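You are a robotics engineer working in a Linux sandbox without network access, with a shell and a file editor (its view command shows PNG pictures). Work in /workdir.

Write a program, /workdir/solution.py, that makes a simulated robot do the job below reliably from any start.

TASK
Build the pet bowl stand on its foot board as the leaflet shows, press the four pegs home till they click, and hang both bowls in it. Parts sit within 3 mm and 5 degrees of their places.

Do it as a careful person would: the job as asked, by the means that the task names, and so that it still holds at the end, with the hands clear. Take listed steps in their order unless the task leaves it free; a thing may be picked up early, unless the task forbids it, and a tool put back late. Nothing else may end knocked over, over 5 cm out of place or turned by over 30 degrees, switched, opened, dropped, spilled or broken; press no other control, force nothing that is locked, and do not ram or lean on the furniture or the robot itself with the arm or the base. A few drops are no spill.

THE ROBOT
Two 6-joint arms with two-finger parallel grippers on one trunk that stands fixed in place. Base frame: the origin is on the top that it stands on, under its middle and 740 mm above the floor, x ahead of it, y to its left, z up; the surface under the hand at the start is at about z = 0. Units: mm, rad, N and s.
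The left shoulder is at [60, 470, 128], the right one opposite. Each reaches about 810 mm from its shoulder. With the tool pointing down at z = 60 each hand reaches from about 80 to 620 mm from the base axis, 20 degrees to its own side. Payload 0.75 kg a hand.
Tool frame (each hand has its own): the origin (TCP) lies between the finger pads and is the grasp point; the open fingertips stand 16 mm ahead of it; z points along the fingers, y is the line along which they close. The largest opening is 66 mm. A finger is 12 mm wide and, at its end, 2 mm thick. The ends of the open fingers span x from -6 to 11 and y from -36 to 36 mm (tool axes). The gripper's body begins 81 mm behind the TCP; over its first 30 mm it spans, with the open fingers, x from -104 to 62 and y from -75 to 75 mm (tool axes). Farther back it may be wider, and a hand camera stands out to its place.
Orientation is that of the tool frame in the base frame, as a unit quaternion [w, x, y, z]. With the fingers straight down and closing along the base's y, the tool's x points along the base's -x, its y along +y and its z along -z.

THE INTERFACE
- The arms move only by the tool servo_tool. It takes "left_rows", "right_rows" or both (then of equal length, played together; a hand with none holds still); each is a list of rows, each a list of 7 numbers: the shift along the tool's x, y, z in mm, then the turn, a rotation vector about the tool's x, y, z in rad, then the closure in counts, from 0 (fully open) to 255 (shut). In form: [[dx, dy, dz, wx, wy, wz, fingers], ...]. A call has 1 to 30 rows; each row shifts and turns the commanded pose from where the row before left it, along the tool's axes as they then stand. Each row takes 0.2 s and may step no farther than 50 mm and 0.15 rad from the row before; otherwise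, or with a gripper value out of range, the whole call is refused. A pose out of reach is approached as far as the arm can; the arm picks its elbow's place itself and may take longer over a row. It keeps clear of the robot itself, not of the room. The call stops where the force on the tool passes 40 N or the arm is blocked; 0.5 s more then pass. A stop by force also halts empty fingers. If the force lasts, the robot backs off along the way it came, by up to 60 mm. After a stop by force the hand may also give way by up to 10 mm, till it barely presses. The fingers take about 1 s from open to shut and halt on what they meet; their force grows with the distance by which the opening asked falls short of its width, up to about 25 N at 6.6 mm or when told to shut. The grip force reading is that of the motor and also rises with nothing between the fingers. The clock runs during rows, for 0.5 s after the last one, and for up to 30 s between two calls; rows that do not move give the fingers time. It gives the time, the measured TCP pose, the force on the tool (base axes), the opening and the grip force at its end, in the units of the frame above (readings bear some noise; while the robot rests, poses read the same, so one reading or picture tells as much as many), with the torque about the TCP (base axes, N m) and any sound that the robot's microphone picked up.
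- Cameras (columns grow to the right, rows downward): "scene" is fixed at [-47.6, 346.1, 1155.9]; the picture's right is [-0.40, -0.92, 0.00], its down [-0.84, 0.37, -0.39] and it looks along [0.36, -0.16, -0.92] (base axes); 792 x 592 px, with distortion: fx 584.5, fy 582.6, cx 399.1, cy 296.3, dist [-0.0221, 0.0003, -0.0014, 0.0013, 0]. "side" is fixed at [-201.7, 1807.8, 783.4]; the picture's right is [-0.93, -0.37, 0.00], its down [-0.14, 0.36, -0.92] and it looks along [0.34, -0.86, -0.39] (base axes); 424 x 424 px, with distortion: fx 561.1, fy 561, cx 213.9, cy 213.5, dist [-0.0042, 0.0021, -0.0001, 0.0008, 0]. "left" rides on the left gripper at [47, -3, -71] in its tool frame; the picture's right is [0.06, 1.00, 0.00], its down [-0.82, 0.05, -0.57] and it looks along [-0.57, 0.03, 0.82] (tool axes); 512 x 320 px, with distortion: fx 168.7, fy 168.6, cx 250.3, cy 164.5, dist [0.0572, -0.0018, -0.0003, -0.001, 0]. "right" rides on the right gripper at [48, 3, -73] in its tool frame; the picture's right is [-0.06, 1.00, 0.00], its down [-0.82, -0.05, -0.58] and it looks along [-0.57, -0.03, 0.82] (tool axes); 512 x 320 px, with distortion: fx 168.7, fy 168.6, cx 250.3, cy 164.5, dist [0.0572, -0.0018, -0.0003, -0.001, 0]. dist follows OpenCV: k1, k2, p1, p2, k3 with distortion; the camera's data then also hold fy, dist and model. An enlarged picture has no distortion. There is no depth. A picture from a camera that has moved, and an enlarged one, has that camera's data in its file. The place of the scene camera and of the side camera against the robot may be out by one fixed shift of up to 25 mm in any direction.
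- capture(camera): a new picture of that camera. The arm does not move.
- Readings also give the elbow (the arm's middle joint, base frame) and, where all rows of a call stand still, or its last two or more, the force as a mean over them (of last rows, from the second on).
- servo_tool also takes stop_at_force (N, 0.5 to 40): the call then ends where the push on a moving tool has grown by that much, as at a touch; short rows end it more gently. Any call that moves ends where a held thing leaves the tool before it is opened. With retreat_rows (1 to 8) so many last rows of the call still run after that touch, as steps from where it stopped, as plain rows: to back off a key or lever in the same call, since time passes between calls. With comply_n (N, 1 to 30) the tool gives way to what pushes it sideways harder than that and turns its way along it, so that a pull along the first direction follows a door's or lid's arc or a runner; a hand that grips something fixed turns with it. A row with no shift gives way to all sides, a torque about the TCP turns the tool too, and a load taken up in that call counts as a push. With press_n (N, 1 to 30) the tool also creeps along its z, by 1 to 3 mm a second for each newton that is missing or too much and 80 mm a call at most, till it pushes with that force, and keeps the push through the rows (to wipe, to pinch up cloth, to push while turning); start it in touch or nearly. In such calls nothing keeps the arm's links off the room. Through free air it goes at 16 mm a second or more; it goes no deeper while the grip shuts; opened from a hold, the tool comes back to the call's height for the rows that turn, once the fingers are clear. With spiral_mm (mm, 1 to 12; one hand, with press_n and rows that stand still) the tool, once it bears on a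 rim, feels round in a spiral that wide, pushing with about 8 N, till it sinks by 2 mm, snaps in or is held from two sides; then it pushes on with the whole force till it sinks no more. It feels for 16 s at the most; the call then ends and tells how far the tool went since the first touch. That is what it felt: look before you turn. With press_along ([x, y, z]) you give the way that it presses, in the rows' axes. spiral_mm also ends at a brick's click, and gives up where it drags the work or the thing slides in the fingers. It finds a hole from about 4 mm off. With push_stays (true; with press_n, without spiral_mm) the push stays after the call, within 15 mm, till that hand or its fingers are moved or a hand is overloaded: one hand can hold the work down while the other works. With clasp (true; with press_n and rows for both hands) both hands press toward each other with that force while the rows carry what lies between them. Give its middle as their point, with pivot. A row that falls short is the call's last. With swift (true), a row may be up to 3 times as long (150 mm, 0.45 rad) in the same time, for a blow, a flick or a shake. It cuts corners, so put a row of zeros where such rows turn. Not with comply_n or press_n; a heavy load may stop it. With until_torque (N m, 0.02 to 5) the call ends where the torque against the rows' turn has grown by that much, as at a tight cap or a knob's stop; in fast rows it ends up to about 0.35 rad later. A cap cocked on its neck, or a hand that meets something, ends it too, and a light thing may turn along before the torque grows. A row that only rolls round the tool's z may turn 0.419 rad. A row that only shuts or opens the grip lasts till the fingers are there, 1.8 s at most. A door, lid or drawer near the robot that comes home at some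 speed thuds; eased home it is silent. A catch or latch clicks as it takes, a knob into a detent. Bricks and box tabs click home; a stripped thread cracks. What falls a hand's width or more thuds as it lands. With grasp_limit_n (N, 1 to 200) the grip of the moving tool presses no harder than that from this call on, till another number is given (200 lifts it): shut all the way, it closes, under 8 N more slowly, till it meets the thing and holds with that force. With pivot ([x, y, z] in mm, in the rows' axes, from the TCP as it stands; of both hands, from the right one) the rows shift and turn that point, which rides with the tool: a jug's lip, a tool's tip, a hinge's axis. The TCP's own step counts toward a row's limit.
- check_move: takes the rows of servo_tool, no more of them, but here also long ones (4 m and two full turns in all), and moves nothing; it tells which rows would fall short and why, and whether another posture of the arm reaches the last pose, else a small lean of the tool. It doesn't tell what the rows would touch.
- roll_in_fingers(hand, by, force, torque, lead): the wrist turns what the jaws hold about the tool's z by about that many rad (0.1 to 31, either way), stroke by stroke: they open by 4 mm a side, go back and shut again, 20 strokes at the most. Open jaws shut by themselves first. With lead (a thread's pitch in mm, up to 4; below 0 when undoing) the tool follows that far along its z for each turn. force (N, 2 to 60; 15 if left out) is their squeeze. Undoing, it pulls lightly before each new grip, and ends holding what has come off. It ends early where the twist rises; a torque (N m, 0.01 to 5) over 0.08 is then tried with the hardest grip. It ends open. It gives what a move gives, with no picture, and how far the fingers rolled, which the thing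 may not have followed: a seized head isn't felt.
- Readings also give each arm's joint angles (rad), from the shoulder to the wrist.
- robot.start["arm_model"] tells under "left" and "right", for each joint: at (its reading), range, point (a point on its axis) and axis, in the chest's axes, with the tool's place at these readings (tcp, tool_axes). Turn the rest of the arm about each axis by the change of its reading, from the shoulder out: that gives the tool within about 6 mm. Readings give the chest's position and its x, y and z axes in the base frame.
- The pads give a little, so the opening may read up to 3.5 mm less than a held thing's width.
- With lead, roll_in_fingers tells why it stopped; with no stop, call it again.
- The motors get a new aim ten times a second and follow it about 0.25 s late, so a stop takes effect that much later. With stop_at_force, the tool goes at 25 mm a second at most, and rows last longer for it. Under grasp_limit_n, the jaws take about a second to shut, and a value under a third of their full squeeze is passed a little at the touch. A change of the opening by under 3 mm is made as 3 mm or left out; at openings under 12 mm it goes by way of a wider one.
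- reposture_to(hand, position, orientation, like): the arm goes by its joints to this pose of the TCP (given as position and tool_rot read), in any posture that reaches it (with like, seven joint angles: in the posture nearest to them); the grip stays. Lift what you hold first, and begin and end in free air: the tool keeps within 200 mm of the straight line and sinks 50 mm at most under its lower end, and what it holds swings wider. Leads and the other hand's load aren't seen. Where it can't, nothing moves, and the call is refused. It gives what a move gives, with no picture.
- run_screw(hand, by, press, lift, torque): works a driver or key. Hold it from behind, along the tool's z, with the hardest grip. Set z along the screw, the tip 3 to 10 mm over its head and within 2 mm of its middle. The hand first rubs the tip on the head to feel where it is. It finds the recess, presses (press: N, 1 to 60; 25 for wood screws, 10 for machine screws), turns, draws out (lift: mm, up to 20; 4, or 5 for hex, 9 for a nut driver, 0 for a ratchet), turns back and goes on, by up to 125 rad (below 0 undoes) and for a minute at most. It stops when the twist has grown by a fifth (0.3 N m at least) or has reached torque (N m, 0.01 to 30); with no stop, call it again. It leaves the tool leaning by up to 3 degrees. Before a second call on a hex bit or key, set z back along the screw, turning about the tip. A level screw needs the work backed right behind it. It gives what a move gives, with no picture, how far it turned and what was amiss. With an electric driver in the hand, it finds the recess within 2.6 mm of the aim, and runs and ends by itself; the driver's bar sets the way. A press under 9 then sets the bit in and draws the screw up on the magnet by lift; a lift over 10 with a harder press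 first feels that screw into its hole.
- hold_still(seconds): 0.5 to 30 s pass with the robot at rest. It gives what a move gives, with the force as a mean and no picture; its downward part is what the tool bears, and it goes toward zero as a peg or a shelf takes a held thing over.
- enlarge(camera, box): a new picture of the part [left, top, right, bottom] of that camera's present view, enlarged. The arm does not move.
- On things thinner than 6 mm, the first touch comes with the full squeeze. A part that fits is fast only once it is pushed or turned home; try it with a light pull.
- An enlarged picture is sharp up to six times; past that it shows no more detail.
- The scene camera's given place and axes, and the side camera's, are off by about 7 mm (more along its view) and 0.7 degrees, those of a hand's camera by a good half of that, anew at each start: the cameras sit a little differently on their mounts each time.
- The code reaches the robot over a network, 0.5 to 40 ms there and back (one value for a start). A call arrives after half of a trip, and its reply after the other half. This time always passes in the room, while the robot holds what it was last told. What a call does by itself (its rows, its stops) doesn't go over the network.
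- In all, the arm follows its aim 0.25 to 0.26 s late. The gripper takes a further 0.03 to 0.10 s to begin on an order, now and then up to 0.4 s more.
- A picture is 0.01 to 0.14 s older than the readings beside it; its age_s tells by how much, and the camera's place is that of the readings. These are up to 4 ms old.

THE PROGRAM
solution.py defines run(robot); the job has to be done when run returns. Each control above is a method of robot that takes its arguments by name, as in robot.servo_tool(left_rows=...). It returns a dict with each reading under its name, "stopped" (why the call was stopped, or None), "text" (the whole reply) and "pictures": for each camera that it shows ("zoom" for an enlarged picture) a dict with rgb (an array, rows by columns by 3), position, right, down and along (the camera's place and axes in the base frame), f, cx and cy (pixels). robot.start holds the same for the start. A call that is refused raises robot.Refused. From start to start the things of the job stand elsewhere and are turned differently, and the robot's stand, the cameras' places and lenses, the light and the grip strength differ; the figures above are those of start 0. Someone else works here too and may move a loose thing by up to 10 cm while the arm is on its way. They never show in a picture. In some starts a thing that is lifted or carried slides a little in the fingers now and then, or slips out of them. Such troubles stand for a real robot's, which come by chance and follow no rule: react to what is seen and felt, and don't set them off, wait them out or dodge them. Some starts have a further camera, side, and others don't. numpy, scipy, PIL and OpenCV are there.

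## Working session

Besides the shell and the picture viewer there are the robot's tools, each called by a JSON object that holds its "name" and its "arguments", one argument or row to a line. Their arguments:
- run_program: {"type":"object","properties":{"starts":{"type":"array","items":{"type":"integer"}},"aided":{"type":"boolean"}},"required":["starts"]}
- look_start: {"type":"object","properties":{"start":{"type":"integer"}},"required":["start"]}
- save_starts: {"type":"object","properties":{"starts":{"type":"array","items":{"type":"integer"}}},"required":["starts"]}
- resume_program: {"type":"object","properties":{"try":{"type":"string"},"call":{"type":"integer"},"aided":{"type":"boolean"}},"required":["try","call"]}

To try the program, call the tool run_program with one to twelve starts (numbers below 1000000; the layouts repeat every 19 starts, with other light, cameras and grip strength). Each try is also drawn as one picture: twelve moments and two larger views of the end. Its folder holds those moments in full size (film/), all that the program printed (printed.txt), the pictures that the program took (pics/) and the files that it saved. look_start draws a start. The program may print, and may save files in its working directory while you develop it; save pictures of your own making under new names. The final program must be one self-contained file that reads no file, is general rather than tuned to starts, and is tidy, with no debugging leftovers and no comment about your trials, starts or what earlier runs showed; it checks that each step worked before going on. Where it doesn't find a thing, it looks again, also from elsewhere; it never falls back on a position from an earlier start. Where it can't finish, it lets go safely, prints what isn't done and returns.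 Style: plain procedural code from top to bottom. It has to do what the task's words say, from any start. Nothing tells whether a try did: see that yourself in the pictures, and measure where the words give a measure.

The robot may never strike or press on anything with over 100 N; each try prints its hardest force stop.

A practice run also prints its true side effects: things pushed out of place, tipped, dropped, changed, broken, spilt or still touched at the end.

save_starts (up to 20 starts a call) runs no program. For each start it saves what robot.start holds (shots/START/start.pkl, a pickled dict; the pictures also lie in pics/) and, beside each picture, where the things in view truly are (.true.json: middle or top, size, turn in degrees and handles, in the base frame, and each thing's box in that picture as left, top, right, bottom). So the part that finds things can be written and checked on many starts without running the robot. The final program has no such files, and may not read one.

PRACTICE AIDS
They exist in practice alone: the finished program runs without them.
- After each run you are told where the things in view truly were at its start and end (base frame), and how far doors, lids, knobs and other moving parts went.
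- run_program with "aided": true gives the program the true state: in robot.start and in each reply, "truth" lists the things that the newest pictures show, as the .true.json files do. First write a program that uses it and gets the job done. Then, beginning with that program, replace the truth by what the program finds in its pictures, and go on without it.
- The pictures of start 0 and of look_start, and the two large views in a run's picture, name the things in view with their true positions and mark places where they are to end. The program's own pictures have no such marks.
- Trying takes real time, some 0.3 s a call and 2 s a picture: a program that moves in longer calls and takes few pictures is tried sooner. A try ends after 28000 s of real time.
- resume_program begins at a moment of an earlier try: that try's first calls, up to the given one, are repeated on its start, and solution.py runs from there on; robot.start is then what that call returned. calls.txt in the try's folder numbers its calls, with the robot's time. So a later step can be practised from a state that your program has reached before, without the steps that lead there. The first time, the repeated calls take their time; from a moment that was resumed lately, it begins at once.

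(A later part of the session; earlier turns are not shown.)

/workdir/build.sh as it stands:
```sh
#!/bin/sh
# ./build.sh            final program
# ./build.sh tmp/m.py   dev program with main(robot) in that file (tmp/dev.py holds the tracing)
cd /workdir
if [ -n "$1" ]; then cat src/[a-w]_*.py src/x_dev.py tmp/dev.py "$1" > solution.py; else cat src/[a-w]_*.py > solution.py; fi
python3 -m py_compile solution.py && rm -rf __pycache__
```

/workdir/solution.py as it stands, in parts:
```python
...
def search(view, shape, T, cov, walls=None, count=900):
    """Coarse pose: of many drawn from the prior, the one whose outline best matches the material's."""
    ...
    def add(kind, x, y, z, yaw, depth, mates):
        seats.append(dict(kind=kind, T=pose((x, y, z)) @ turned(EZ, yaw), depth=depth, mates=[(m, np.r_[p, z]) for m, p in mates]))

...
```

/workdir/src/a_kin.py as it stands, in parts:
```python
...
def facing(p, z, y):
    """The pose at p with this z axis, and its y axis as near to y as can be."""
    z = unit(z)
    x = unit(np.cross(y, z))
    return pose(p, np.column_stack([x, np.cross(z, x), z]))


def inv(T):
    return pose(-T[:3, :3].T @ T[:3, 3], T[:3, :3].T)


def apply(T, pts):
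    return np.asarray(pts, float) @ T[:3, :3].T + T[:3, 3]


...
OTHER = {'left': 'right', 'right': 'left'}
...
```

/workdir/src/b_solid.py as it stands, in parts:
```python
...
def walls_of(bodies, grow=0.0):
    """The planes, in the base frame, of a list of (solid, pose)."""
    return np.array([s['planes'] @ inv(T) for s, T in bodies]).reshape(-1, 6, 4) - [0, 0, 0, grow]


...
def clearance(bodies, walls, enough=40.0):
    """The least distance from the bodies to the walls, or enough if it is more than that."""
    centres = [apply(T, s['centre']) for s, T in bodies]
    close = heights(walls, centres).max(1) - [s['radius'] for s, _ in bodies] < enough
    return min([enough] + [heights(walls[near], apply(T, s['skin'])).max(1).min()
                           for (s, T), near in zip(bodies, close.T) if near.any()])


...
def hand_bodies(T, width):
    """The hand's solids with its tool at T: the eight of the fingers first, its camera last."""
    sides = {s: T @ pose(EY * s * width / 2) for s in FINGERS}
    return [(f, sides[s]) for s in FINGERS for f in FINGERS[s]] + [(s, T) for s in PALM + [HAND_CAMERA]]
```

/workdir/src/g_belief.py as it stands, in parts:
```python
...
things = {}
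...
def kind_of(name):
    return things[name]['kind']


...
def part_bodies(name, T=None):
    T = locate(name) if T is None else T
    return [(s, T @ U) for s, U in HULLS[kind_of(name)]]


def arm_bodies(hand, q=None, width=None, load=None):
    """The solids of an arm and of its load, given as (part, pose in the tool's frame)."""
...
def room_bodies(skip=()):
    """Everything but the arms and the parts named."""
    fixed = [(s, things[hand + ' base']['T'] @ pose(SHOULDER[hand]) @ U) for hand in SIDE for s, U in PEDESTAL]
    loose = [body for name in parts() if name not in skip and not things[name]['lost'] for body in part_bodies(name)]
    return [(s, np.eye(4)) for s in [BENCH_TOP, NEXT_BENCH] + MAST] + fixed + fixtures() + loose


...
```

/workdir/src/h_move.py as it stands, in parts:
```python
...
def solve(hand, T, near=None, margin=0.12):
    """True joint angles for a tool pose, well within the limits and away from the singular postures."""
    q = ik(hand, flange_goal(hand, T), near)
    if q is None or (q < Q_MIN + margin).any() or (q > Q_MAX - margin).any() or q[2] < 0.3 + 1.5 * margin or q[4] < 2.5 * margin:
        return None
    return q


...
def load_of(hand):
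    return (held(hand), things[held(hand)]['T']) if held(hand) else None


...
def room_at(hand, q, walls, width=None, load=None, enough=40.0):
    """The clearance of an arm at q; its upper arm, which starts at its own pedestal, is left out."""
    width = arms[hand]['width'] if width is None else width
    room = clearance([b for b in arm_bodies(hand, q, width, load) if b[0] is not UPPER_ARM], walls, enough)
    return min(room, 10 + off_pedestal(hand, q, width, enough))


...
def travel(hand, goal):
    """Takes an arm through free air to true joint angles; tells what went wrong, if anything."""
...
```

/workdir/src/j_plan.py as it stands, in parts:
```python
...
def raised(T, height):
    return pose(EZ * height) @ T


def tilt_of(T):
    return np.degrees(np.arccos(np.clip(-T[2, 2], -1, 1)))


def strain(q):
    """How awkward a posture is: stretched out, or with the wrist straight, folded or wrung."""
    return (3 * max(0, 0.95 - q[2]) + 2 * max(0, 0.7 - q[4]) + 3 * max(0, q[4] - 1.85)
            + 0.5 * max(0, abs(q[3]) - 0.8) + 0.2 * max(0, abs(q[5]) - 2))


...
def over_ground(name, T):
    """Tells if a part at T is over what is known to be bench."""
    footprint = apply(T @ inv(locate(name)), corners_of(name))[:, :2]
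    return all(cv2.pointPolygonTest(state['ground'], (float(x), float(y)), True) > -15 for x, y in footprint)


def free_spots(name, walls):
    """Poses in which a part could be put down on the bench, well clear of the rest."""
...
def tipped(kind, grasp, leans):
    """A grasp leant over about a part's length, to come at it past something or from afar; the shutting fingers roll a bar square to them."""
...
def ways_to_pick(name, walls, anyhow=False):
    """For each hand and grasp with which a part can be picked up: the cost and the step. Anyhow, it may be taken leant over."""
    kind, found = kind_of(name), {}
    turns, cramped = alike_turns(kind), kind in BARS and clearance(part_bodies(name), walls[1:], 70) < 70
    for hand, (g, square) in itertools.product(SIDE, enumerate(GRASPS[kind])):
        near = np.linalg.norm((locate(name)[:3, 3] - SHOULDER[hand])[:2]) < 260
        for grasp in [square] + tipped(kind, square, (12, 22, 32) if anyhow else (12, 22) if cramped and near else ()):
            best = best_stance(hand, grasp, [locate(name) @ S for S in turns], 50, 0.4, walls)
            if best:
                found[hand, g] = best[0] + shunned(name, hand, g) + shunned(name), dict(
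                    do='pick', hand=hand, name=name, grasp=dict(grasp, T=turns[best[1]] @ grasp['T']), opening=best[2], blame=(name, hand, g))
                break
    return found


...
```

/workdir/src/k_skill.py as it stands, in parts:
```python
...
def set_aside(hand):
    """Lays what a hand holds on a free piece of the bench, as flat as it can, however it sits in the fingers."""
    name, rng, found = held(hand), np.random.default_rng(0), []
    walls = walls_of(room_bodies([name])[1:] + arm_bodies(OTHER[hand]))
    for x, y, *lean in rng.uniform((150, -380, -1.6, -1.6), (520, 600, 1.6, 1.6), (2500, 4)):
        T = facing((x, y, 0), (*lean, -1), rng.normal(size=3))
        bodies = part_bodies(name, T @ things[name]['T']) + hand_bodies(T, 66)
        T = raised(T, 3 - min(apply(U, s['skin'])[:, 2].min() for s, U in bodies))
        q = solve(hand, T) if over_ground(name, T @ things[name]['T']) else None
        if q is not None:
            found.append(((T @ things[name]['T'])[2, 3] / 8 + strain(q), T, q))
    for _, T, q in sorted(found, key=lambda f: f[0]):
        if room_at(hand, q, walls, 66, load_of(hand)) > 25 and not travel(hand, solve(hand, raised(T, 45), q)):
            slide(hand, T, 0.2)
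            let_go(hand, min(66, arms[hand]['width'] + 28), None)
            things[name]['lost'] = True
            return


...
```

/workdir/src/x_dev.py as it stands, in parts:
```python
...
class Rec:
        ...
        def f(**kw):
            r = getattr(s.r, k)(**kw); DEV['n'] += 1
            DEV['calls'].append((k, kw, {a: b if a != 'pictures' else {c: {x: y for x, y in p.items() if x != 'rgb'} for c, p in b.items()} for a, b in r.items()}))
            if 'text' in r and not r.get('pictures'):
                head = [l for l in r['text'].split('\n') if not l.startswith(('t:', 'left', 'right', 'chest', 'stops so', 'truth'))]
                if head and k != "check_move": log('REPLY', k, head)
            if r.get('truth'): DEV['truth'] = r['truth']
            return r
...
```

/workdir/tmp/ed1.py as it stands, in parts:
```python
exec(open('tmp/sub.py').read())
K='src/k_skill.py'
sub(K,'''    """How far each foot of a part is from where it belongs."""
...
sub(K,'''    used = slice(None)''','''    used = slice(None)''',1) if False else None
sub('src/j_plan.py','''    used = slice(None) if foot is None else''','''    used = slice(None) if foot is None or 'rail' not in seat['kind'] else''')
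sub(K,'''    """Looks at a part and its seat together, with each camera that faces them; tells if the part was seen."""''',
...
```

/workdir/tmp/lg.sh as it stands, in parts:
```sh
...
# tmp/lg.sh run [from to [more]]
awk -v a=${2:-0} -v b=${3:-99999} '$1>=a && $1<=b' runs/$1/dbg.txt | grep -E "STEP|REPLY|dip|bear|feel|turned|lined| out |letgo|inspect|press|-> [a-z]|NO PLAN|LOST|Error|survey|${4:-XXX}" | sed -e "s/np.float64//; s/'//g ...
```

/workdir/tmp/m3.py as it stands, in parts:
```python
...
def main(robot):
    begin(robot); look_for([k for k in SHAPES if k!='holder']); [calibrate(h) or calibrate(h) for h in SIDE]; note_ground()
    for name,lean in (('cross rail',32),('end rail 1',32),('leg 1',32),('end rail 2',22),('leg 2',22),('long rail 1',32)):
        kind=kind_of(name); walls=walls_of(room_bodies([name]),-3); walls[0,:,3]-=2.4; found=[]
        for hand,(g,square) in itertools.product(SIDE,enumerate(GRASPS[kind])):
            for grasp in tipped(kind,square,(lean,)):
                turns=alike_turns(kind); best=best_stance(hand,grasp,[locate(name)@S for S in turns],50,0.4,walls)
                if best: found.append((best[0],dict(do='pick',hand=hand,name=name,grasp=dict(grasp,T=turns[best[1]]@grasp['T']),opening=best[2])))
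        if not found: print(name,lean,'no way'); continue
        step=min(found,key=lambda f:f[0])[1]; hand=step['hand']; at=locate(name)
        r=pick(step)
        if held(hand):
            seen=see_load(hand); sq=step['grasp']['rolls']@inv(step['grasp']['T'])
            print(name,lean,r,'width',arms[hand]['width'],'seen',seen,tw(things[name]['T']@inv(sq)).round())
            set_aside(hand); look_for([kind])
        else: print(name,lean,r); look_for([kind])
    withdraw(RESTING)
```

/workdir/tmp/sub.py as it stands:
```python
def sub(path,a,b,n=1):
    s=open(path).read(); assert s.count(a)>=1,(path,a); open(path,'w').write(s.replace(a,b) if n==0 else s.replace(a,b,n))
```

{"name": "run_program", "arguments": {
  "starts": [303,300],
  "aided": true
}}

```text
start 303: the program ran to its end; ended at 248 s after 191 calls; force stops 0; side effects: none; picture: runs/050_start303/film.png
truly, at the start (base frame, mm): foot board middle [202.0, 110.0, 12.0], turned -70.0 degrees; stand leg middle [203.0, -318.0, 15.0], turned -163.0 degrees; stand leg middle [275.0, -332.0, 15.0], turned -152.0 degrees; stand leg middle [338.0, -216.0, 15.0], turned -171.0 degrees; stand leg middle [436.0, -325.0, 15.0], turned 178.0 degrees; long rail middle [461.0, 90.0, 14.0], turned -91.0 degrees; end rail middle [184.0, 391.0, 14.0], turned -97.0 degrees; long rail middle [503.0, 102.0, 14.0], turned -89.0 degrees; end rail middle [342.0, 581.0, 14.0], turned -163.0 degrees; narrow cross rail middle [621.0, -273.0, 10.0], turned 89.0 degrees; two-hole stand top middle [395.0, 400.0, 7.0], turned 0.0 degrees; steel pet bowl middle [166.0, -170.0, 20.0], turned 90.0 degrees; steel pet bowl middle [475.0, -152.0, 20.0], turned -84.0 degrees; dark peg middle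 [385.0, -52.0, 7.0], turned -68.0 degrees; dark peg middle [372.0, 44.0, 7.0], turned 154.0 degrees; dark peg middle [560.0, 240.0, 7.0], turned 38.0 degrees
truly, at the end (base frame, mm): foot board middle [202.0, 110.0, 12.0], turned -70.0 degrees; stand leg middle [203.0, -318.0, 15.0], turned -163.0 degrees; stand leg middle [275.0, -332.0, 15.0], turned -152.0 degrees; stand leg middle [339.0, -215.0, 15.0], turned -170.0 degrees; stand leg middle [402.0, -352.0, 15.0], turned 151.0 degrees; long rail middle [461.0, 90.0, 14.0], turned -92.0 degrees; end rail middle [371.0, 215.0, 14.0], turned 72.0 degrees; long rail middle [503.0, 102.0, 14.0], turned -89.0 degrees; end rail middle [323.0, 552.0, 14.0], turned 11.0 degrees; narrow cross rail middle [405.0, 140.0, 24.0], turned 27.0 degrees; two-hole stand top middle [395.0, 400.0, 7.0], turned 0.0 degrees; steel pet bowl middle [166.0, -170.0, 20.0], turned 90.0 degrees; steel pet bowl middle [475.0, -152.0, 20.0], turned -84.0 degrees; dark peg middle [385.0, -52.0, 7.0], turned -68.0 degrees; dark peg middle [372.0, 44.0, 7.0], turned 154.0 degrees; dark peg middle [560.0, 240.0, 7.0], turned 38.0 degrees
cross rail 32 None width 12.8 seen True [-0. -0. -0.  0.  0.  0.]
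end rail 1 32 None width 12.8 seen True [ 1.  0. -2.  0.  1. -0.]
leg 1 32 missed
end rail 2 22 None width 12.8 seen True [-1.  0. -3. -0.  1. -0.]
leg 2 22 None width 29.0 seen True [-0. -0. -5. -0.  1.  0.]
long rail 1 32 no way
seated 0 cpu 21 wall 223

start 300: the program ran to its end; ended at 280 s after 197 calls; force stops 0; side effects: none; picture: runs/050_start300/film.png
truly, at the start (base frame, mm): foot board middle [196.0, 74.0, 12.0], turned -94.0 degrees; stand leg middle [143.0, -231.0, 15.0], turned -151.0 degrees; stand leg middle [247.0, -396.0, 15.0], turned -176.0 degrees; stand leg middle [365.0, -406.0, 15.0], turned 174.0 degrees; stand leg middle [441.0, -367.0, 15.0], turned -162.0 degrees; long rail middle [469.0, 108.0, 14.0], turned -94.0 degrees; end rail middle [218.0, 522.0, 14.0], turned 115.0 degrees; long rail middle [412.0, -128.0, 14.0], turned 0.0 degrees; end rail middle [540.0, 530.0, 14.0], turned 138.0 degrees; narrow cross rail middle [605.0, -338.0, 10.0], turned 166.0 degrees; two-hole stand top middle [395.0, 350.0, 7.0], turned 0.0 degrees; steel pet bowl middle [296.0, -225.0, 20.0], turned -91.0 degrees; steel pet bowl middle [455.0, -215.0, 20.0], turned -90.0 degrees; dark peg middle [351.0, 18.0, 7.0], turned 67.0 degrees; dark peg middle [374.0, 124.0, 7.0], turned 78.0 degrees; dark peg middle [675.0, -225.0, 7.0], turned -13.0 degrees
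truly, at the end (base frame, mm): foot board middle [196.0, 74.0, 12.0], turned -94.0 degrees; stand leg middle [143.0, -231.0, 15.0], turned -151.0 degrees; stand leg middle [250.0, -356.0, 15.0], turned 13.0 degrees; stand leg middle [367.0, -406.0, 15.0], turned 176.0 degrees; stand leg middle [441.0, -367.0, 15.0], turned -162.0 degrees; long rail middle [469.0, 108.0, 14.0], turned -94.0 degrees; end rail middle [321.0, 547.0, 14.0], turned -169.0 degrees; long rail middle [468.0, -88.0, 19.0], turned -155.0 degrees; end rail middle [469.0, 515.0, 14.0], turned 117.0 degrees; narrow cross rail middle [384.0, -40.0, 10.0], turned -156.0 degrees; two-hole stand top middle [395.0, 350.0, 7.0], turned 0.0 degrees; steel pet bowl middle [296.0, -225.0, 20.0], turned -91.0 degrees; steel pet bowl middle [455.0, -215.0, 20.0], turned -90.0 degrees; dark peg middle [351.0, 18.0, 7.0], turned 67.0 degrees; dark peg middle [374.0, 124.0, 7.0], turned 78.0 degrees; dark peg middle [675.0, -225.0, 7.0], turned -13.0 degrees
cross rail 32 None width 12.9 seen True [ 0. -0.  1. -0. -0.  0.]
end rail 1 32 None width 12.9 seen True [-0.  0. -1. -0.  0. -0.]
leg 1 32 missed
end rail 2 22 None width 12.9 seen True [ 1. -0. -1. -0.  0.  0.]
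leg 2 22 None width 28.9 seen True [ 1. -0. -5. -1.  1.  1.]
long rail 1 32 None width 12.9 seen True [-0. -0.  1.  0.  1.  0.]
seated 0 cpu 22 wall 237
```

```bash
cd /workdir; for k in 303 300; do grep -E "set_aside|enter|lean|REPLY|-> [a-z]|look_for|part (cross|long|end)" runs/050_start$k/dbg.txt | awk '$1>40' | sed -e "s/np.float64//; s/'//g; s/  */ /g" | cut -c1-110 | head -40; echo; done; python3 -c "
import cv2,numpy as np
cv2.imwrite('tmp/o.png',np.hstack([cv2.imread('runs/050_start%d/film.png'%k)[600:,50:590] for k in (303,300)]))"
```

```text
 64 83 lean -32 tilt 32
 73 97 set_aside right -> None cpu 0.7
 85 110 enter . cross rail . . -> cross rail 
 85 110 look_for . -> None cpu 1.7
 93 124 lean 32 tilt 32
102 140 set_aside left -> None cpu 0.6
112 147 enter . end rail . . -> end rail 1 
112 147 look_for . -> None cpu 1.6
121 164 lean 32 tilt 32
124 168 pick . -> missed cpu 0.6
135 175 look_for . -> None cpu 1.7
143 189 lean 22 tilt 22
152 205 set_aside left -> None 
162 209 enter . end rail . . -> end rail 2 
162 209 look_for . -> None cpu 1.6
170 224 lean -22 tilt 22
179 236 set_aside right -> None 
189 242 enter . leg . . -> leg 2 
190 242 look_for . -> None cpu 1.8
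191 248 part end rail 1 [364. 214.6 14. ] [ 0. -0. 1.] None 
191 248 part cross rail [401.4 139.5 10. ] [-0. 0. 1.] None 
191 248 part long rail 1 [496. 102. 14.1] [-0. 0. 1.] None 
191 248 part long rail 2 [454.2 90.1 14. ] [-0. 0. 1.] None 
191 248 part end rail 2 [313.9 550.7 14. ] [ 0. -0. 1.] None 

 61 84 lean 32 tilt 32
 70 98 set_aside right -> None cpu 0.7
 79 109 enter . cross rail . . -> cross rail 
 79 109 look_for . -> None cpu 1.5
 87 122 lean 32 tilt 32
 96 135 set_aside left -> None 
103 139 enter . end rail . . -> end rail 1 
103 139 look_for . -> None cpu 1.4
110 153 lean -32 tilt 32
113 158 pick . -> missed 
120 164 look_for . -> None cpu 1.4
128 178 lean 22 tilt 22
137 190 set_aside left -> None cpu 0.5
144 195 enter . end rail . . -> end rail 2 
144 195 look_for . -> None cpu 1.4
152 210 lean -23 tilt 23
161 226 set_aside right -> None cpu 0.7
169 235 enter . leg . . -> leg 2 
170 235 look_for . -> None cpu 1.7
178 251 lean -32 tilt 37
187 267 set_aside right -> None cpu 0.6
195 275 enter . long rail . . -> long rail 1 
196 275 enter . peg . . -> peg 1 
196 275 look_for . -> None cpu 1.6
197 280 part long rail 1 [473.2 -87.3 7. ] [-0. -1. 0.] None 
197 280 part long rail 2 [469.3 113.9 14. ] [-0. 0. 1.] None 
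197 280 part cross rail [385.7 -35.1 10.1] [-0. -0. 1.] None 
197 280 part end rail 1 [316.2 548.8 14. ] [ 0. -0. 1.] None 
197 280 part end rail 2 [464.4 518.4 14. ] [-0. -0. 1.] None 
```

View /workdir/tmp/o.png

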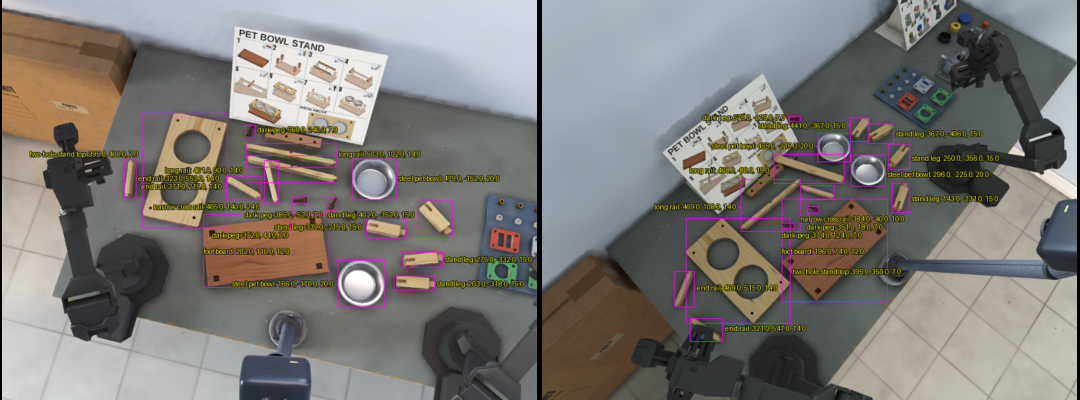

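```bash
cd /workdir && cat > tmp/e.py <<'E'
from sub import sub
sub('src/k_skill.py', '''    walls = walls_of(room_bodies([name])[1:] + arm_bodies(OTHER[hand]))
    for x, y, *lean in rng.uniform((150, -380, -1.6, -1.6), (520, 600, 1.6, 1.6), (2500, 4)):
        T = facing((x, y, 0), (*lean, -1), rng.normal(size=3))
        bodies = part_bodies(name, T @ things[name]['T']) + hand_bodies(T, 66)
        T = raised(T, 3 - min(apply(U, s['skin'])[:, 2].min() for s, U in bodies))
        q = solve(hand, T) if over_ground(name, T @ things[name]['T']) else None
        if q is not None:
            found.append(((T @ things[name]['T'])[2, 3] / 8 + strain(q), T, q))
    for _, T, q in sorted(found, key=lambda f: f[0]):
        if room_at(hand, q, walls, 66, load_of(hand)) > 25 and not travel(hand, solve(hand, raised(T, 45), q)):
''', '''    walls, load = walls_of(room_bodies([name]) + arm_bodies(OTHER[hand])), things[name]['T']
    spots = rng.uniform((150, -380, -1.6, -1.6), (520, 600, 1.6, 1.6), (2500, 4))
    aslant = [facing((x, y, 0), (*lean, -1), rng.normal(size=3)) for x, y, *lean in spots]
    for T in [M @ inv(load) for M in free_spots(name, walls)] + aslant:
        T = raised(T, 3 - min(apply(U, s['skin'])[:, 2].min() for s, U in part_bodies(name, T @ load) + hand_bodies(T, 66)))
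        q = solve(hand, T) if tilt_of(T) < 66 and over_ground(name, T @ load) else None
        if q is not None:
            found.append(((T @ load)[2, 3] / 8 + strain(q), T, q))
    for _, T, q in sorted(found, key=lambda f: f[0]):
        beneath = [body for drop in (25, 50, 100) for body in part_bodies(name, raised(T @ load, -drop))]
        room = min(clearance(beneath, walls[1:]) + 15, room_at(hand, q, walls[1:], 66, (name, load)))
        if room > 25 and not travel(hand, solve(hand, raised(T, 45), q)):
''')
sub('src/j_plan.py', "(12, 22, 32) if anyhow else (12, 22) if cramped and near else ()", "leans if anyhow else leans[:2] if cramped and near else ()")
sub('src/j_plan.py', '''    kind, found = kind_of(name), {}
    turns, cramped =''', '''    kind, found = kind_of(name), {}
    leans = (12, 22) if kind == 'leg' else (12, 22, 32)
    turns, cramped =''')
sub('tmp/m3.py', "('leg 1',32)", "('bowl 1',0),('peg 1',0)")
sub('tmp/m3.py', "for grasp in tipped(kind,square,(lean,)):", "for grasp in tipped(kind,square,(lean,)) if lean else [dict(square,rolls=np.eye(4))]:")
E
PYTHONPATH=tmp python3 tmp/e.py; ./build.sh tmp/m3.py
```

```text
(no output)
```

{"name": "run_program", "arguments": {
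  "starts": [303,300],
  "aided": true
}}

```text
start 303: the program ran to its end; ended at 288 s after 221 calls; force stops 0; side effects: none; picture: runs/051_start303/film.png
truly, at the start (base frame, mm): foot board middle [202.0, 110.0, 12.0], turned -70.0 degrees; stand leg middle [203.0, -318.0, 15.0], turned -163.0 degrees; stand leg middle [275.0, -332.0, 15.0], turned -152.0 degrees; stand leg middle [338.0, -216.0, 15.0], turned -171.0 degrees; stand leg middle [436.0, -325.0, 15.0], turned 178.0 degrees; long rail middle [461.0, 90.0, 14.0], turned -91.0 degrees; end rail middle [184.0, 391.0, 14.0], turned -97.0 degrees; long rail middle [503.0, 102.0, 14.0], turned -89.0 degrees; end rail middle [342.0, 581.0, 14.0], turned -163.0 degrees; narrow cross rail middle [621.0, -273.0, 10.0], turned 89.0 degrees; two-hole stand top middle [395.0, 400.0, 7.0], turned 0.0 degrees; steel pet bowl middle [166.0, -170.0, 20.0], turned 90.0 degrees; steel pet bowl middle [475.0, -152.0, 20.0], turned -84.0 degrees; dark peg middle [385.0, -52.0, 7.0], turned -68.0 degrees; dark peg middle [372.0, 44.0, 7.0], turned 154.0 degrees; dark peg middle [560.0, 240.0, 7.0], turned 38.0 degrees
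truly, at the end (base frame, mm): foot board middle [202.0, 110.0, 12.0], turned -70.0 degrees; stand leg middle [203.0, -318.0, 15.0], turned -163.0 degrees; stand leg middle [275.0, -332.0, 15.0], turned -152.0 degrees; stand leg middle [338.0, -216.0, 15.0], turned -170.0 degrees; stand leg middle [412.0, -410.0, 15.0], turned 179.0 degrees; long rail middle [461.0, 90.0, 14.0], turned -91.0 degrees; end rail middle [360.0, 219.0, 14.0], turned 39.0 degrees; long rail middle [503.0, 102.0, 14.0], turned -89.0 degrees; end rail middle [427.0, 574.0, 14.0], turned 140.0 degrees; narrow cross rail middle [541.0, -320.0, 10.0], turned -144.0 degrees; two-hole stand top middle [395.0, 400.0, 7.0], turned 0.0 degrees; steel pet bowl middle [166.0, -170.0, 20.0], turned 90.0 degrees; steel pet bowl middle [523.0, -148.0, 20.0], turned 130.0 degrees; dark peg middle [385.0, -52.0, 7.0], turned -68.0 degrees; dark peg middle [372.0, 44.0, 7.0], turned 154.0 degrees; dark peg middle [560.0, 240.0, 7.0], turned 38.0 degrees
cross rail 32 None width 12.8 seen True [ 0. -0. -0. -0.  0.  0.]
end rail 1 32 None width 12.8 seen True [-0.  0. -1.  0.  1. -0.]
bowl 1 0 None width 6.4 seen True [-1. -1.  4. -1.  0.  1.]
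peg 1 0 None width 16.5 seen True [-0. -0. -0. -0. -6.  1.]
end rail 2 22 None width 12.8 seen True [ 0.  0. -2.  0. -0. -0.]
leg 2 22 lies otherwise
long rail 1 32 no way
seated 0 cpu 24 wall 221

start 300: the program ran to its end; ended at 332 s after 230 calls; force stops 0; side effects: none; picture: runs/051_start300/film.png
truly, at the start (base frame, mm): foot board middle [196.0, 74.0, 12.0], turned -94.0 degrees; stand leg middle [143.0, -231.0, 15.0], turned -151.0 degrees; stand leg middle [247.0, -396.0, 15.0], turned -176.0 degrees; stand leg middle [365.0, -406.0, 15.0], turned 174.0 degrees; stand leg middle [441.0, -367.0, 15.0], turned -162.0 degrees; long rail middle [469.0, 108.0, 14.0], turned -94.0 degrees; end rail middle [218.0, 522.0, 14.0], turned 115.0 degrees; long rail middle [412.0, -128.0, 14.0], turned 0.0 degrees; end rail middle [540.0, 530.0, 14.0], turned 138.0 degrees; narrow cross rail middle [605.0, -338.0, 10.0], turned 166.0 degrees; two-hole stand top middle [395.0, 350.0, 7.0], turned 0.0 degrees; steel pet bowl middle [296.0, -225.0, 20.0], turned -91.0 degrees; steel pet bowl middle [455.0, -215.0, 20.0], turned -90.0 degrees; dark peg middle [351.0, 18.0, 7.0], turned 67.0 degrees; dark peg middle [374.0, 124.0, 7.0], turned 78.0 degrees; dark peg middle [675.0, -225.0, 7.0], turned -13.0 degrees
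truly, at the end (base frame, mm): foot board middle [196.0, 74.0, 12.0], turned -94.0 degrees; stand leg middle [143.0, -231.0, 15.0], turned -151.0 degrees; stand leg middle [260.0, -372.0, 15.0], turned -1.0 degrees; stand leg middle [365.0, -406.0, 15.0], turned 174.0 degrees; stand leg middle [441.0, -367.0, 15.0], turned -162.0 degrees; long rail middle [469.0, 108.0, 14.0], turned -94.0 degrees; end rail middle [256.0, 530.0, 14.0], turned -58.0 degrees; long rail middle [302.0, -158.0, 14.0], turned 22.0 degrees; end rail middle [377.0, 545.0, 14.0], turned 144.0 degrees; narrow cross rail middle [372.0, -21.0, 7.0], turned -168.0 degrees; two-hole stand top middle [395.0, 350.0, 7.0], turned 0.0 degrees; steel pet bowl middle [272.0, -257.0, 20.0], turned -114.0 degrees; steel pet bowl middle [455.0, -215.0, 20.0], turned -90.0 degrees; dark peg middle [351.0, 18.0, 7.0], turned 67.0 degrees; dark peg middle [374.0, 124.0, 7.0], turned 78.0 degrees; dark peg middle [675.0, -225.0, 7.0], turned -13.0 degrees
cross rail 32 None width 12.9 seen True [ 0. -0. -5. -0. -1.  0.]
end rail 1 32 None width 12.9 seen True [-0.  0. -3.  0.  0. -0.]
bowl 1 0 None width 7.0 seen True [-0. -1.  3. -2. -0. -0.]
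peg 1 0 None width 16.4 seen True [ 0.  0.  2. -0. -5.  0.]
end rail 2 22 None width 12.9 seen True [ 1.  0. -2. -0. -0.  0.]
leg 2 22 None width 28.9 seen True [ 0. -1. -4. -1.  1.  0.]
long rail 1 32 None width 12.9 seen True [-1. -0. -0.  0.  0.  0.]
seated 0 cpu 27 wall 231
```

```bash
cd /workdir && ./build.sh && wc -l solution.py && python3 -m pyflakes solution.py 2>&1 | head; awk 'length>165' solution.py | wc -l; grep -n "print(" solution.py | head -30; cat tmp/offs.py; cat tmp/ends.py
```

```text
2604 solution.py
python3.13: No module named pyflakes
0
2600:        print('The robot refused a call:', refusal)
2604:    print('Not built in: ' + ', '.join(left) if left else 'The stand is built and both bowls hang in it.')
import re,sys,numpy as np
ends={
285:"242 259 12 8|L 394 213 60 98;L 377 344 60 -172;L 107 175 61 8;R 233 325 100 -172;E 386 278 100 98;R 250 194 100 8;E 98 240 100 -83;C 242 259 104 -82;T 242 259 121 8;B 173 248 111 0;B 312 268 111 0;P 89 305 119 0;P 377 344 119 0;P 107 175 120 0;P 394 213 119 0",
286:"204 -27 12 96|L 286 -164 60 96;L 122 110 60 -84;L 154 -179 60 6;L 254 124 60 -174;R 270 -20 100 96;E 220 -171 100 -174;R 138 -34 100 -84;E 188 117 100 -174;C 203 -27 104 -174;T 204 -27 121 96;B 195 43 111 0;B 212 -96 111 0",
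287:"287 66 12 -92|C 288 66 104 -2;T 287 66 121 88;B 288 135 111 0;B 285 -4 111 0",
288:"343 19 12 -89|C 343 19 104 1;T 343 18 121 91;B 345 -52 111 0;B 342 89 111 0",
289:"283 -13 12 91|C 283 -14 104 1;T 283 -14 121 91;B 280 57 111 0;B 284 -84 111 0",
290:"331 105 12 -88|C 331 105 104 -178;T 332 104 121 -88;B 330 176 111 0;B 335 34 111 0",
291:"262 124 12 93|C 262 124 104 -177;T 263 125 121 93;B 259 195 111 0;B 267 55 111 0",
292:"158 231 12 31|C 158 230 104 121;T 157 230 121 -149;B 218 264 111 0;B 97 192 111 0",
293:"335 217 12 -87|C 335 217 104 2;T 335 217 121 -87;B 338 147 111 0;B 332 287 111 0",
294:"169 216 12 15|C 169 216 104 -75;T 170 215 121 -165;B 238 233 111 0;B 101 198 111 0",
295:"315 70 12 -92|C 315 70 104 177;T 315 70 121 -92;B 314 -1 111 0;B 318 139 111 0",
296:"250 33 12 174|C 250 33 104 -95;T 250 33 121 -6;B 180 39 111 0;B 321 27 111 0"}
seat={'L':(145,66),'P':(145,66),'R':(0,66),'E':(145,0),'C':(0,0),'T':(0,0),'B':(70,0)}
for k,s in ends.items():
    b,rest=s.split('|'); x,y,z,a=map(float,b.split()); a=np.radians(a); R=np.array([[np.cos(a),np.sin(a)],[-np.sin(a),np.cos(a)]])
    out=[]; top=None
    for it in rest.split(';'):
        n,*v=it.split(); p=R@(np.array(v[:2],float)-[x,y])
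        if n=='T': top=p
        e=np.linalg.norm(np.abs(p)-seat[n]); 
        out.append('%s %.1f'%(n,e)+(' (top %.1f)'%np.linalg.norm(np.abs(p-top)-seat[n]) if n=='B' else ''))
    print(k,', '.join(out))
import sys,glob,cv2,numpy as np
run=sys.argv[1]; ims=[]
for d in sorted(glob.glob('runs/%s_start*'%run)):
    f=sorted(glob.glob(d+'/film/*.png'))[-1]; im=cv2.imread(f)
    hsv=cv2.cvtColor(cv2.GaussianBlur(im,(0,0),1),cv2.COLOR_BGR2HSV)
    m=((hsv[...,0]>12)&(hsv[...,0]<28)&(hsv[...,1]>70)&(hsv[...,2]>120)).astype(np.uint8)
    n,lab,st,c=cv2.connectedComponentsWithStats(m)
    # the top: the blob with two large holes
    best=None
    cs,h=cv2.findContours(m,cv2.RETR_CCOMP,cv2.CHAIN_APPROX_SIMPLE)
    for i,cn in enumerate(cs):
        if h[0][i][3]<0:
            holes=[cv2.contourArea(cs[j]) for j in range(len(cs)) if h[0][j][3]==i]
            s=sum(sorted(holes)[-2:]) if cv2.contourArea(cn)<40000 else 0
            if best is None or s>best[0]: best=s,cv2.boundingRect(cn)
    x,y,w,hh=best[1]; cx,cy=x+w//2,y+hh//2
    cr=cv2.getRectSubPix(im,(240,240),(cx,cy+8)); cr=cv2.resize(cr,(400,400),interpolation=cv2.INTER_CUBIC)
    cv2.putText(cr,d.split('start')[1],(5,22),0,0.7,(0,255,255),2); ims.append(cr)
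while len(ims)%4: ims.append(ims[0]*0)
cv2.imwrite('tmp/o.png',np.vstack([np.hstack(ims[i:i+4]) for i in range(0,len(ims),4)]))
```

```bash
cd /workdir; ls src; cat build.sh
```

```text
046 (dev; 292,297-303): 7/8; 303 cross rail moved out to r=653 crosswise -> no plan. Added tipped(leans 12/22/32) fallback when squeeze>0 (verified by resume 047/048).
a_kin.py
b_solid.py
c_fit.py
d_loc.py
e_parts.py
f_find.py
g_belief.py
h_move.py
i_map.py
j_plan.py
k_skill.py
l_run.py
tools.py
x_dev.py
#!/bin/sh
# ./build.sh            final program
# ./build.sh tmp/m.py   dev program with main(robot) in that file (tmp/dev.py holds the tracing)
cd /workdir
if [ -n "$1" ]; then cat src/[a-w]_*.py src/x_dev.py tmp/dev.py "$1" > solution.py; else cat src/[a-w]_*.py > solution.py; fi
python3 -m py_compile solution.py && rm -rf __pycache__
```

```bash
cd /workdir && cat > tmp/lint.py <<'E'
import ast,builtins,sys,re
src=open('solution.py').read(); t=ast.parse(src)
top=set()
for n in t.body:
    if isinstance(n,(ast.FunctionDef,ast.ClassDef)): 
        if n.name in top: print('dup',n.name)
        top.add(n.name)
    elif isinstance(n,(ast.Import,ast.ImportFrom)):
        for a in n.names: top.add((a.asname or a.name).split('.')[0])
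    else:
        for x in ast.walk(n):
            if isinstance(x,ast.Name) and isinstance(x.ctx,ast.Store): top.add(x.id)
loads={x.id for x in ast.walk(t) if isinstance(x,ast.Name) and isinstance(x.ctx,ast.Load)}
print('unused',sorted(top-loads))
for f in t.body:
    if isinstance(f,(ast.FunctionDef,ast.ClassDef)):
        st=set(); ld=set()
        for x in ast.walk(f):
            if isinstance(x,ast.Name): (st if isinstance(x.ctx,ast.Store) else ld).add(x.id)
            elif isinstance(x,ast.arg): st.add(x.arg)
            elif isinstance(x,ast.FunctionDef): st.add(x.name)
            elif isinstance(x,ast.ExceptHandler) and x.name: st.add(x.name)
        u=ld-st-top-set(dir(builtins))
        if u: print('undefined',f.name,u)
        u=st-ld-{f.name,'_'}
        if u: print('unused local',f.name,u)
for i,l in enumerate(src.split('\n'),1):
    if re.search(r'truth|pickle|open\(|debug|TODO|log\(|start \d|run \d',l): print(i,l[:140])
E
python3 tmp/lint.py; cp solution.py tmp/final_2.py; md5sum solution.py; tail -120 solution.py
```

```text
unused ['run']
373     x = np.log(rgb + 6.0)
405             m = np.log(light + 20) - 0.9 * ramp(np.maximum(0.5 * a + b, a), 0.10, 0.28)
407             ratio = np.log((view['rgb'] + 12) / (view['open'] + 12))
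527         light = np.log(rgb[..., 1] + 10)
758             tone = np.log(sample(view['rgb'], uv) + 10).reshape(7, 3, 3).mean(1)
bf982a5891f69e08e0b5fea3118b33eb  solution.py
    shaken(hand, index, 0)
    see_load(hand)
    low = solve(hand, over_seat(name, index, depth / 2), joints(hand), 0.0)
    watch(OTHER[hand], name, index, arm_bodies(hand, low) + arm_bodies(hand))
    if see_fit(name, index, [(hand, 1), ('scene', 6), (OTHER[hand], 1)])[1] < 0.3 and step['blame'] not in state['mishaps']:
        return 'the stand is not where it was'
    trouble = (insert_rail if 'rail' in kind else insert if kind in ('leg', 'peg') else lay_on)(hand, name, index)
    if trouble:
        if held(hand):
            slide(hand, raised(locate(hand), depth + 25 - proud(name, index).min()), 0.15, free=False)
            shaken(hand, index, 1)
        return trouble
    let_go(hand, step['opening'], 'board')
    things[name]['left in'] = hand, index
    return book(hand, name, index)


# ---------------------------------------------------------------- the job

STEPS = {'pick': pick, 'pass': pass_on, 'put down': put_down, 'place': place}


def gather_anywhere(view, kinds):
    """Enters missing parts that lie on the bench, on the board or on the top."""
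    for base, kind in itertools.product([None] + [name for name in parts('board', 'top') if not things[name]['lost']], kinds):
        if not base or SHAPES[kind]['material'] not in ('board', SHAPES[base]['material']):
            gather(view, [kind], base)


def look_for(kinds):
    """Searches till no part of these kinds is missing: from above with the arms out of the way, then with the hands' cameras."""
    for posture in (PARKED, RESTING):
        gather_anywhere(survey(posture), kinds)
        if not any(map(missing, kinds)):
            return
    for hand in SIDE:
        tried, middle = [], np.array([330, -250.0 * SIDE[hand], 0])
        for target in [locate(name)[:3, 3] for name in parts('board')] * 3 + [middle + (x, y, 0) for x in (-130, 130) for y in (-170, 170)]:
            q = viewpoint(hand, target, 300, tried) if any(map(missing, kinds)) else None
            if not travel(hand, q):
                tried.append(q)
                view = take_picture(hand, target + np.array(list(itertools.product((-150, 150), (-150, 150), [0]))), 3, 1.2)
                for name in nearby(hand, 3):
                    observe(view, name, least=0.7)
                gather_anywhere(view, kinds)
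        withdraw(RESTING, [hand])


def kind_due():
    return next((seat['kind'] for index, seat in enumerate(SEATS) if index not in state['seated']), None)


def next_step():
    """Plans for the part in hand, else for one that the stand would hem in, else for those whose turn it is, the hardest to get first."""
    in_hand = [held(hand) for hand in SIDE if held(hand)]
    early = [name for name in loose_parts('long rail', 'end rail', 'cross rail', 'peg', 'bowl')
             if not in_hand and len(state['seated']) == 1 and things[name]['handled'] < 2 and hemmed_in(name)]
    due = loose_parts(kind_due())
    urgent = [name for name in due if not in_hand and len(due) > 1 and hemmed_in(name, True)]
    for names in [in_hand] if in_hand else [[name] for name in early] + [urgent, due]:
        for squeeze in (0, 3, 6) if names else ():
            step = plan(names, squeeze)
            if step:
                return step
    return None


def free_hands():
    for hand in SIDE:
        if held(hand):
            set_aside(hand)


def carry_out(step):
    """Does a step. After a mishap, that way is shunned, and what may have moved is looked at again.

    A part that is missing where it seemed to have gone astray may be in its seat after all."""
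    name = step.get('name') or held(step['hand'])
    trouble = STEPS[step['do']](step)
    things[name]['handled'] += step['do'] in ('pass', 'put down')
    if trouble:
        state['mishaps'][step['blame']] = shunned(*step['blame']) + (0.05 if trouble == 'lies otherwise' else 0.5)
    hand, index = things[name].get('left in') or (None, 0)
    if things[name]['lost'] and step['do'] == 'pick' and index not in state['seated']:
        hang(name, 'board', inv(locate('board')) @ seat_pose(index), doubt(1, 1), lost=False)
        book(hand, name, index)
    if things[name]['lost']:
        look_for([kind_of(name)])
    elif trouble and step['do'] == 'place':
        survey()


def build():
    """Fills the seats in the leaflet's order, planning each step afresh. Where a second look gives no plan, the parts are sought anew."""
    searches = 0
    while kind_due() and sum(state['mishaps'].values()) < 15 and searches < 3:
        step = next_step()
        searches = 0 if step else searches + 1
        if step:
            carry_out(step)
        else:
            free_hands()
            for name in loose_parts(kind_due()):
                things[name]['lost'] = searches == 2
            look_for([kind_due()])


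def run(robot):
    begin(robot)
    try:
        look_for([kind for kind in SHAPES if kind != 'holder'])
        if not missing('board') and all(calibrate(hand) or calibrate(hand) for hand in SIDE):
            note_ground()
            build()
    except robot.Refused as refusal:
        print('The robot refused a call:', refusal)
    free_hands()
    withdraw(RESTING)
    left = [seat['kind'] for index, seat in enumerate(SEATS) if index not in state['seated']]
    print('Not built in: ' + ', '.join(left) if left else 'The stand is built and both bowls hang in it.')
```

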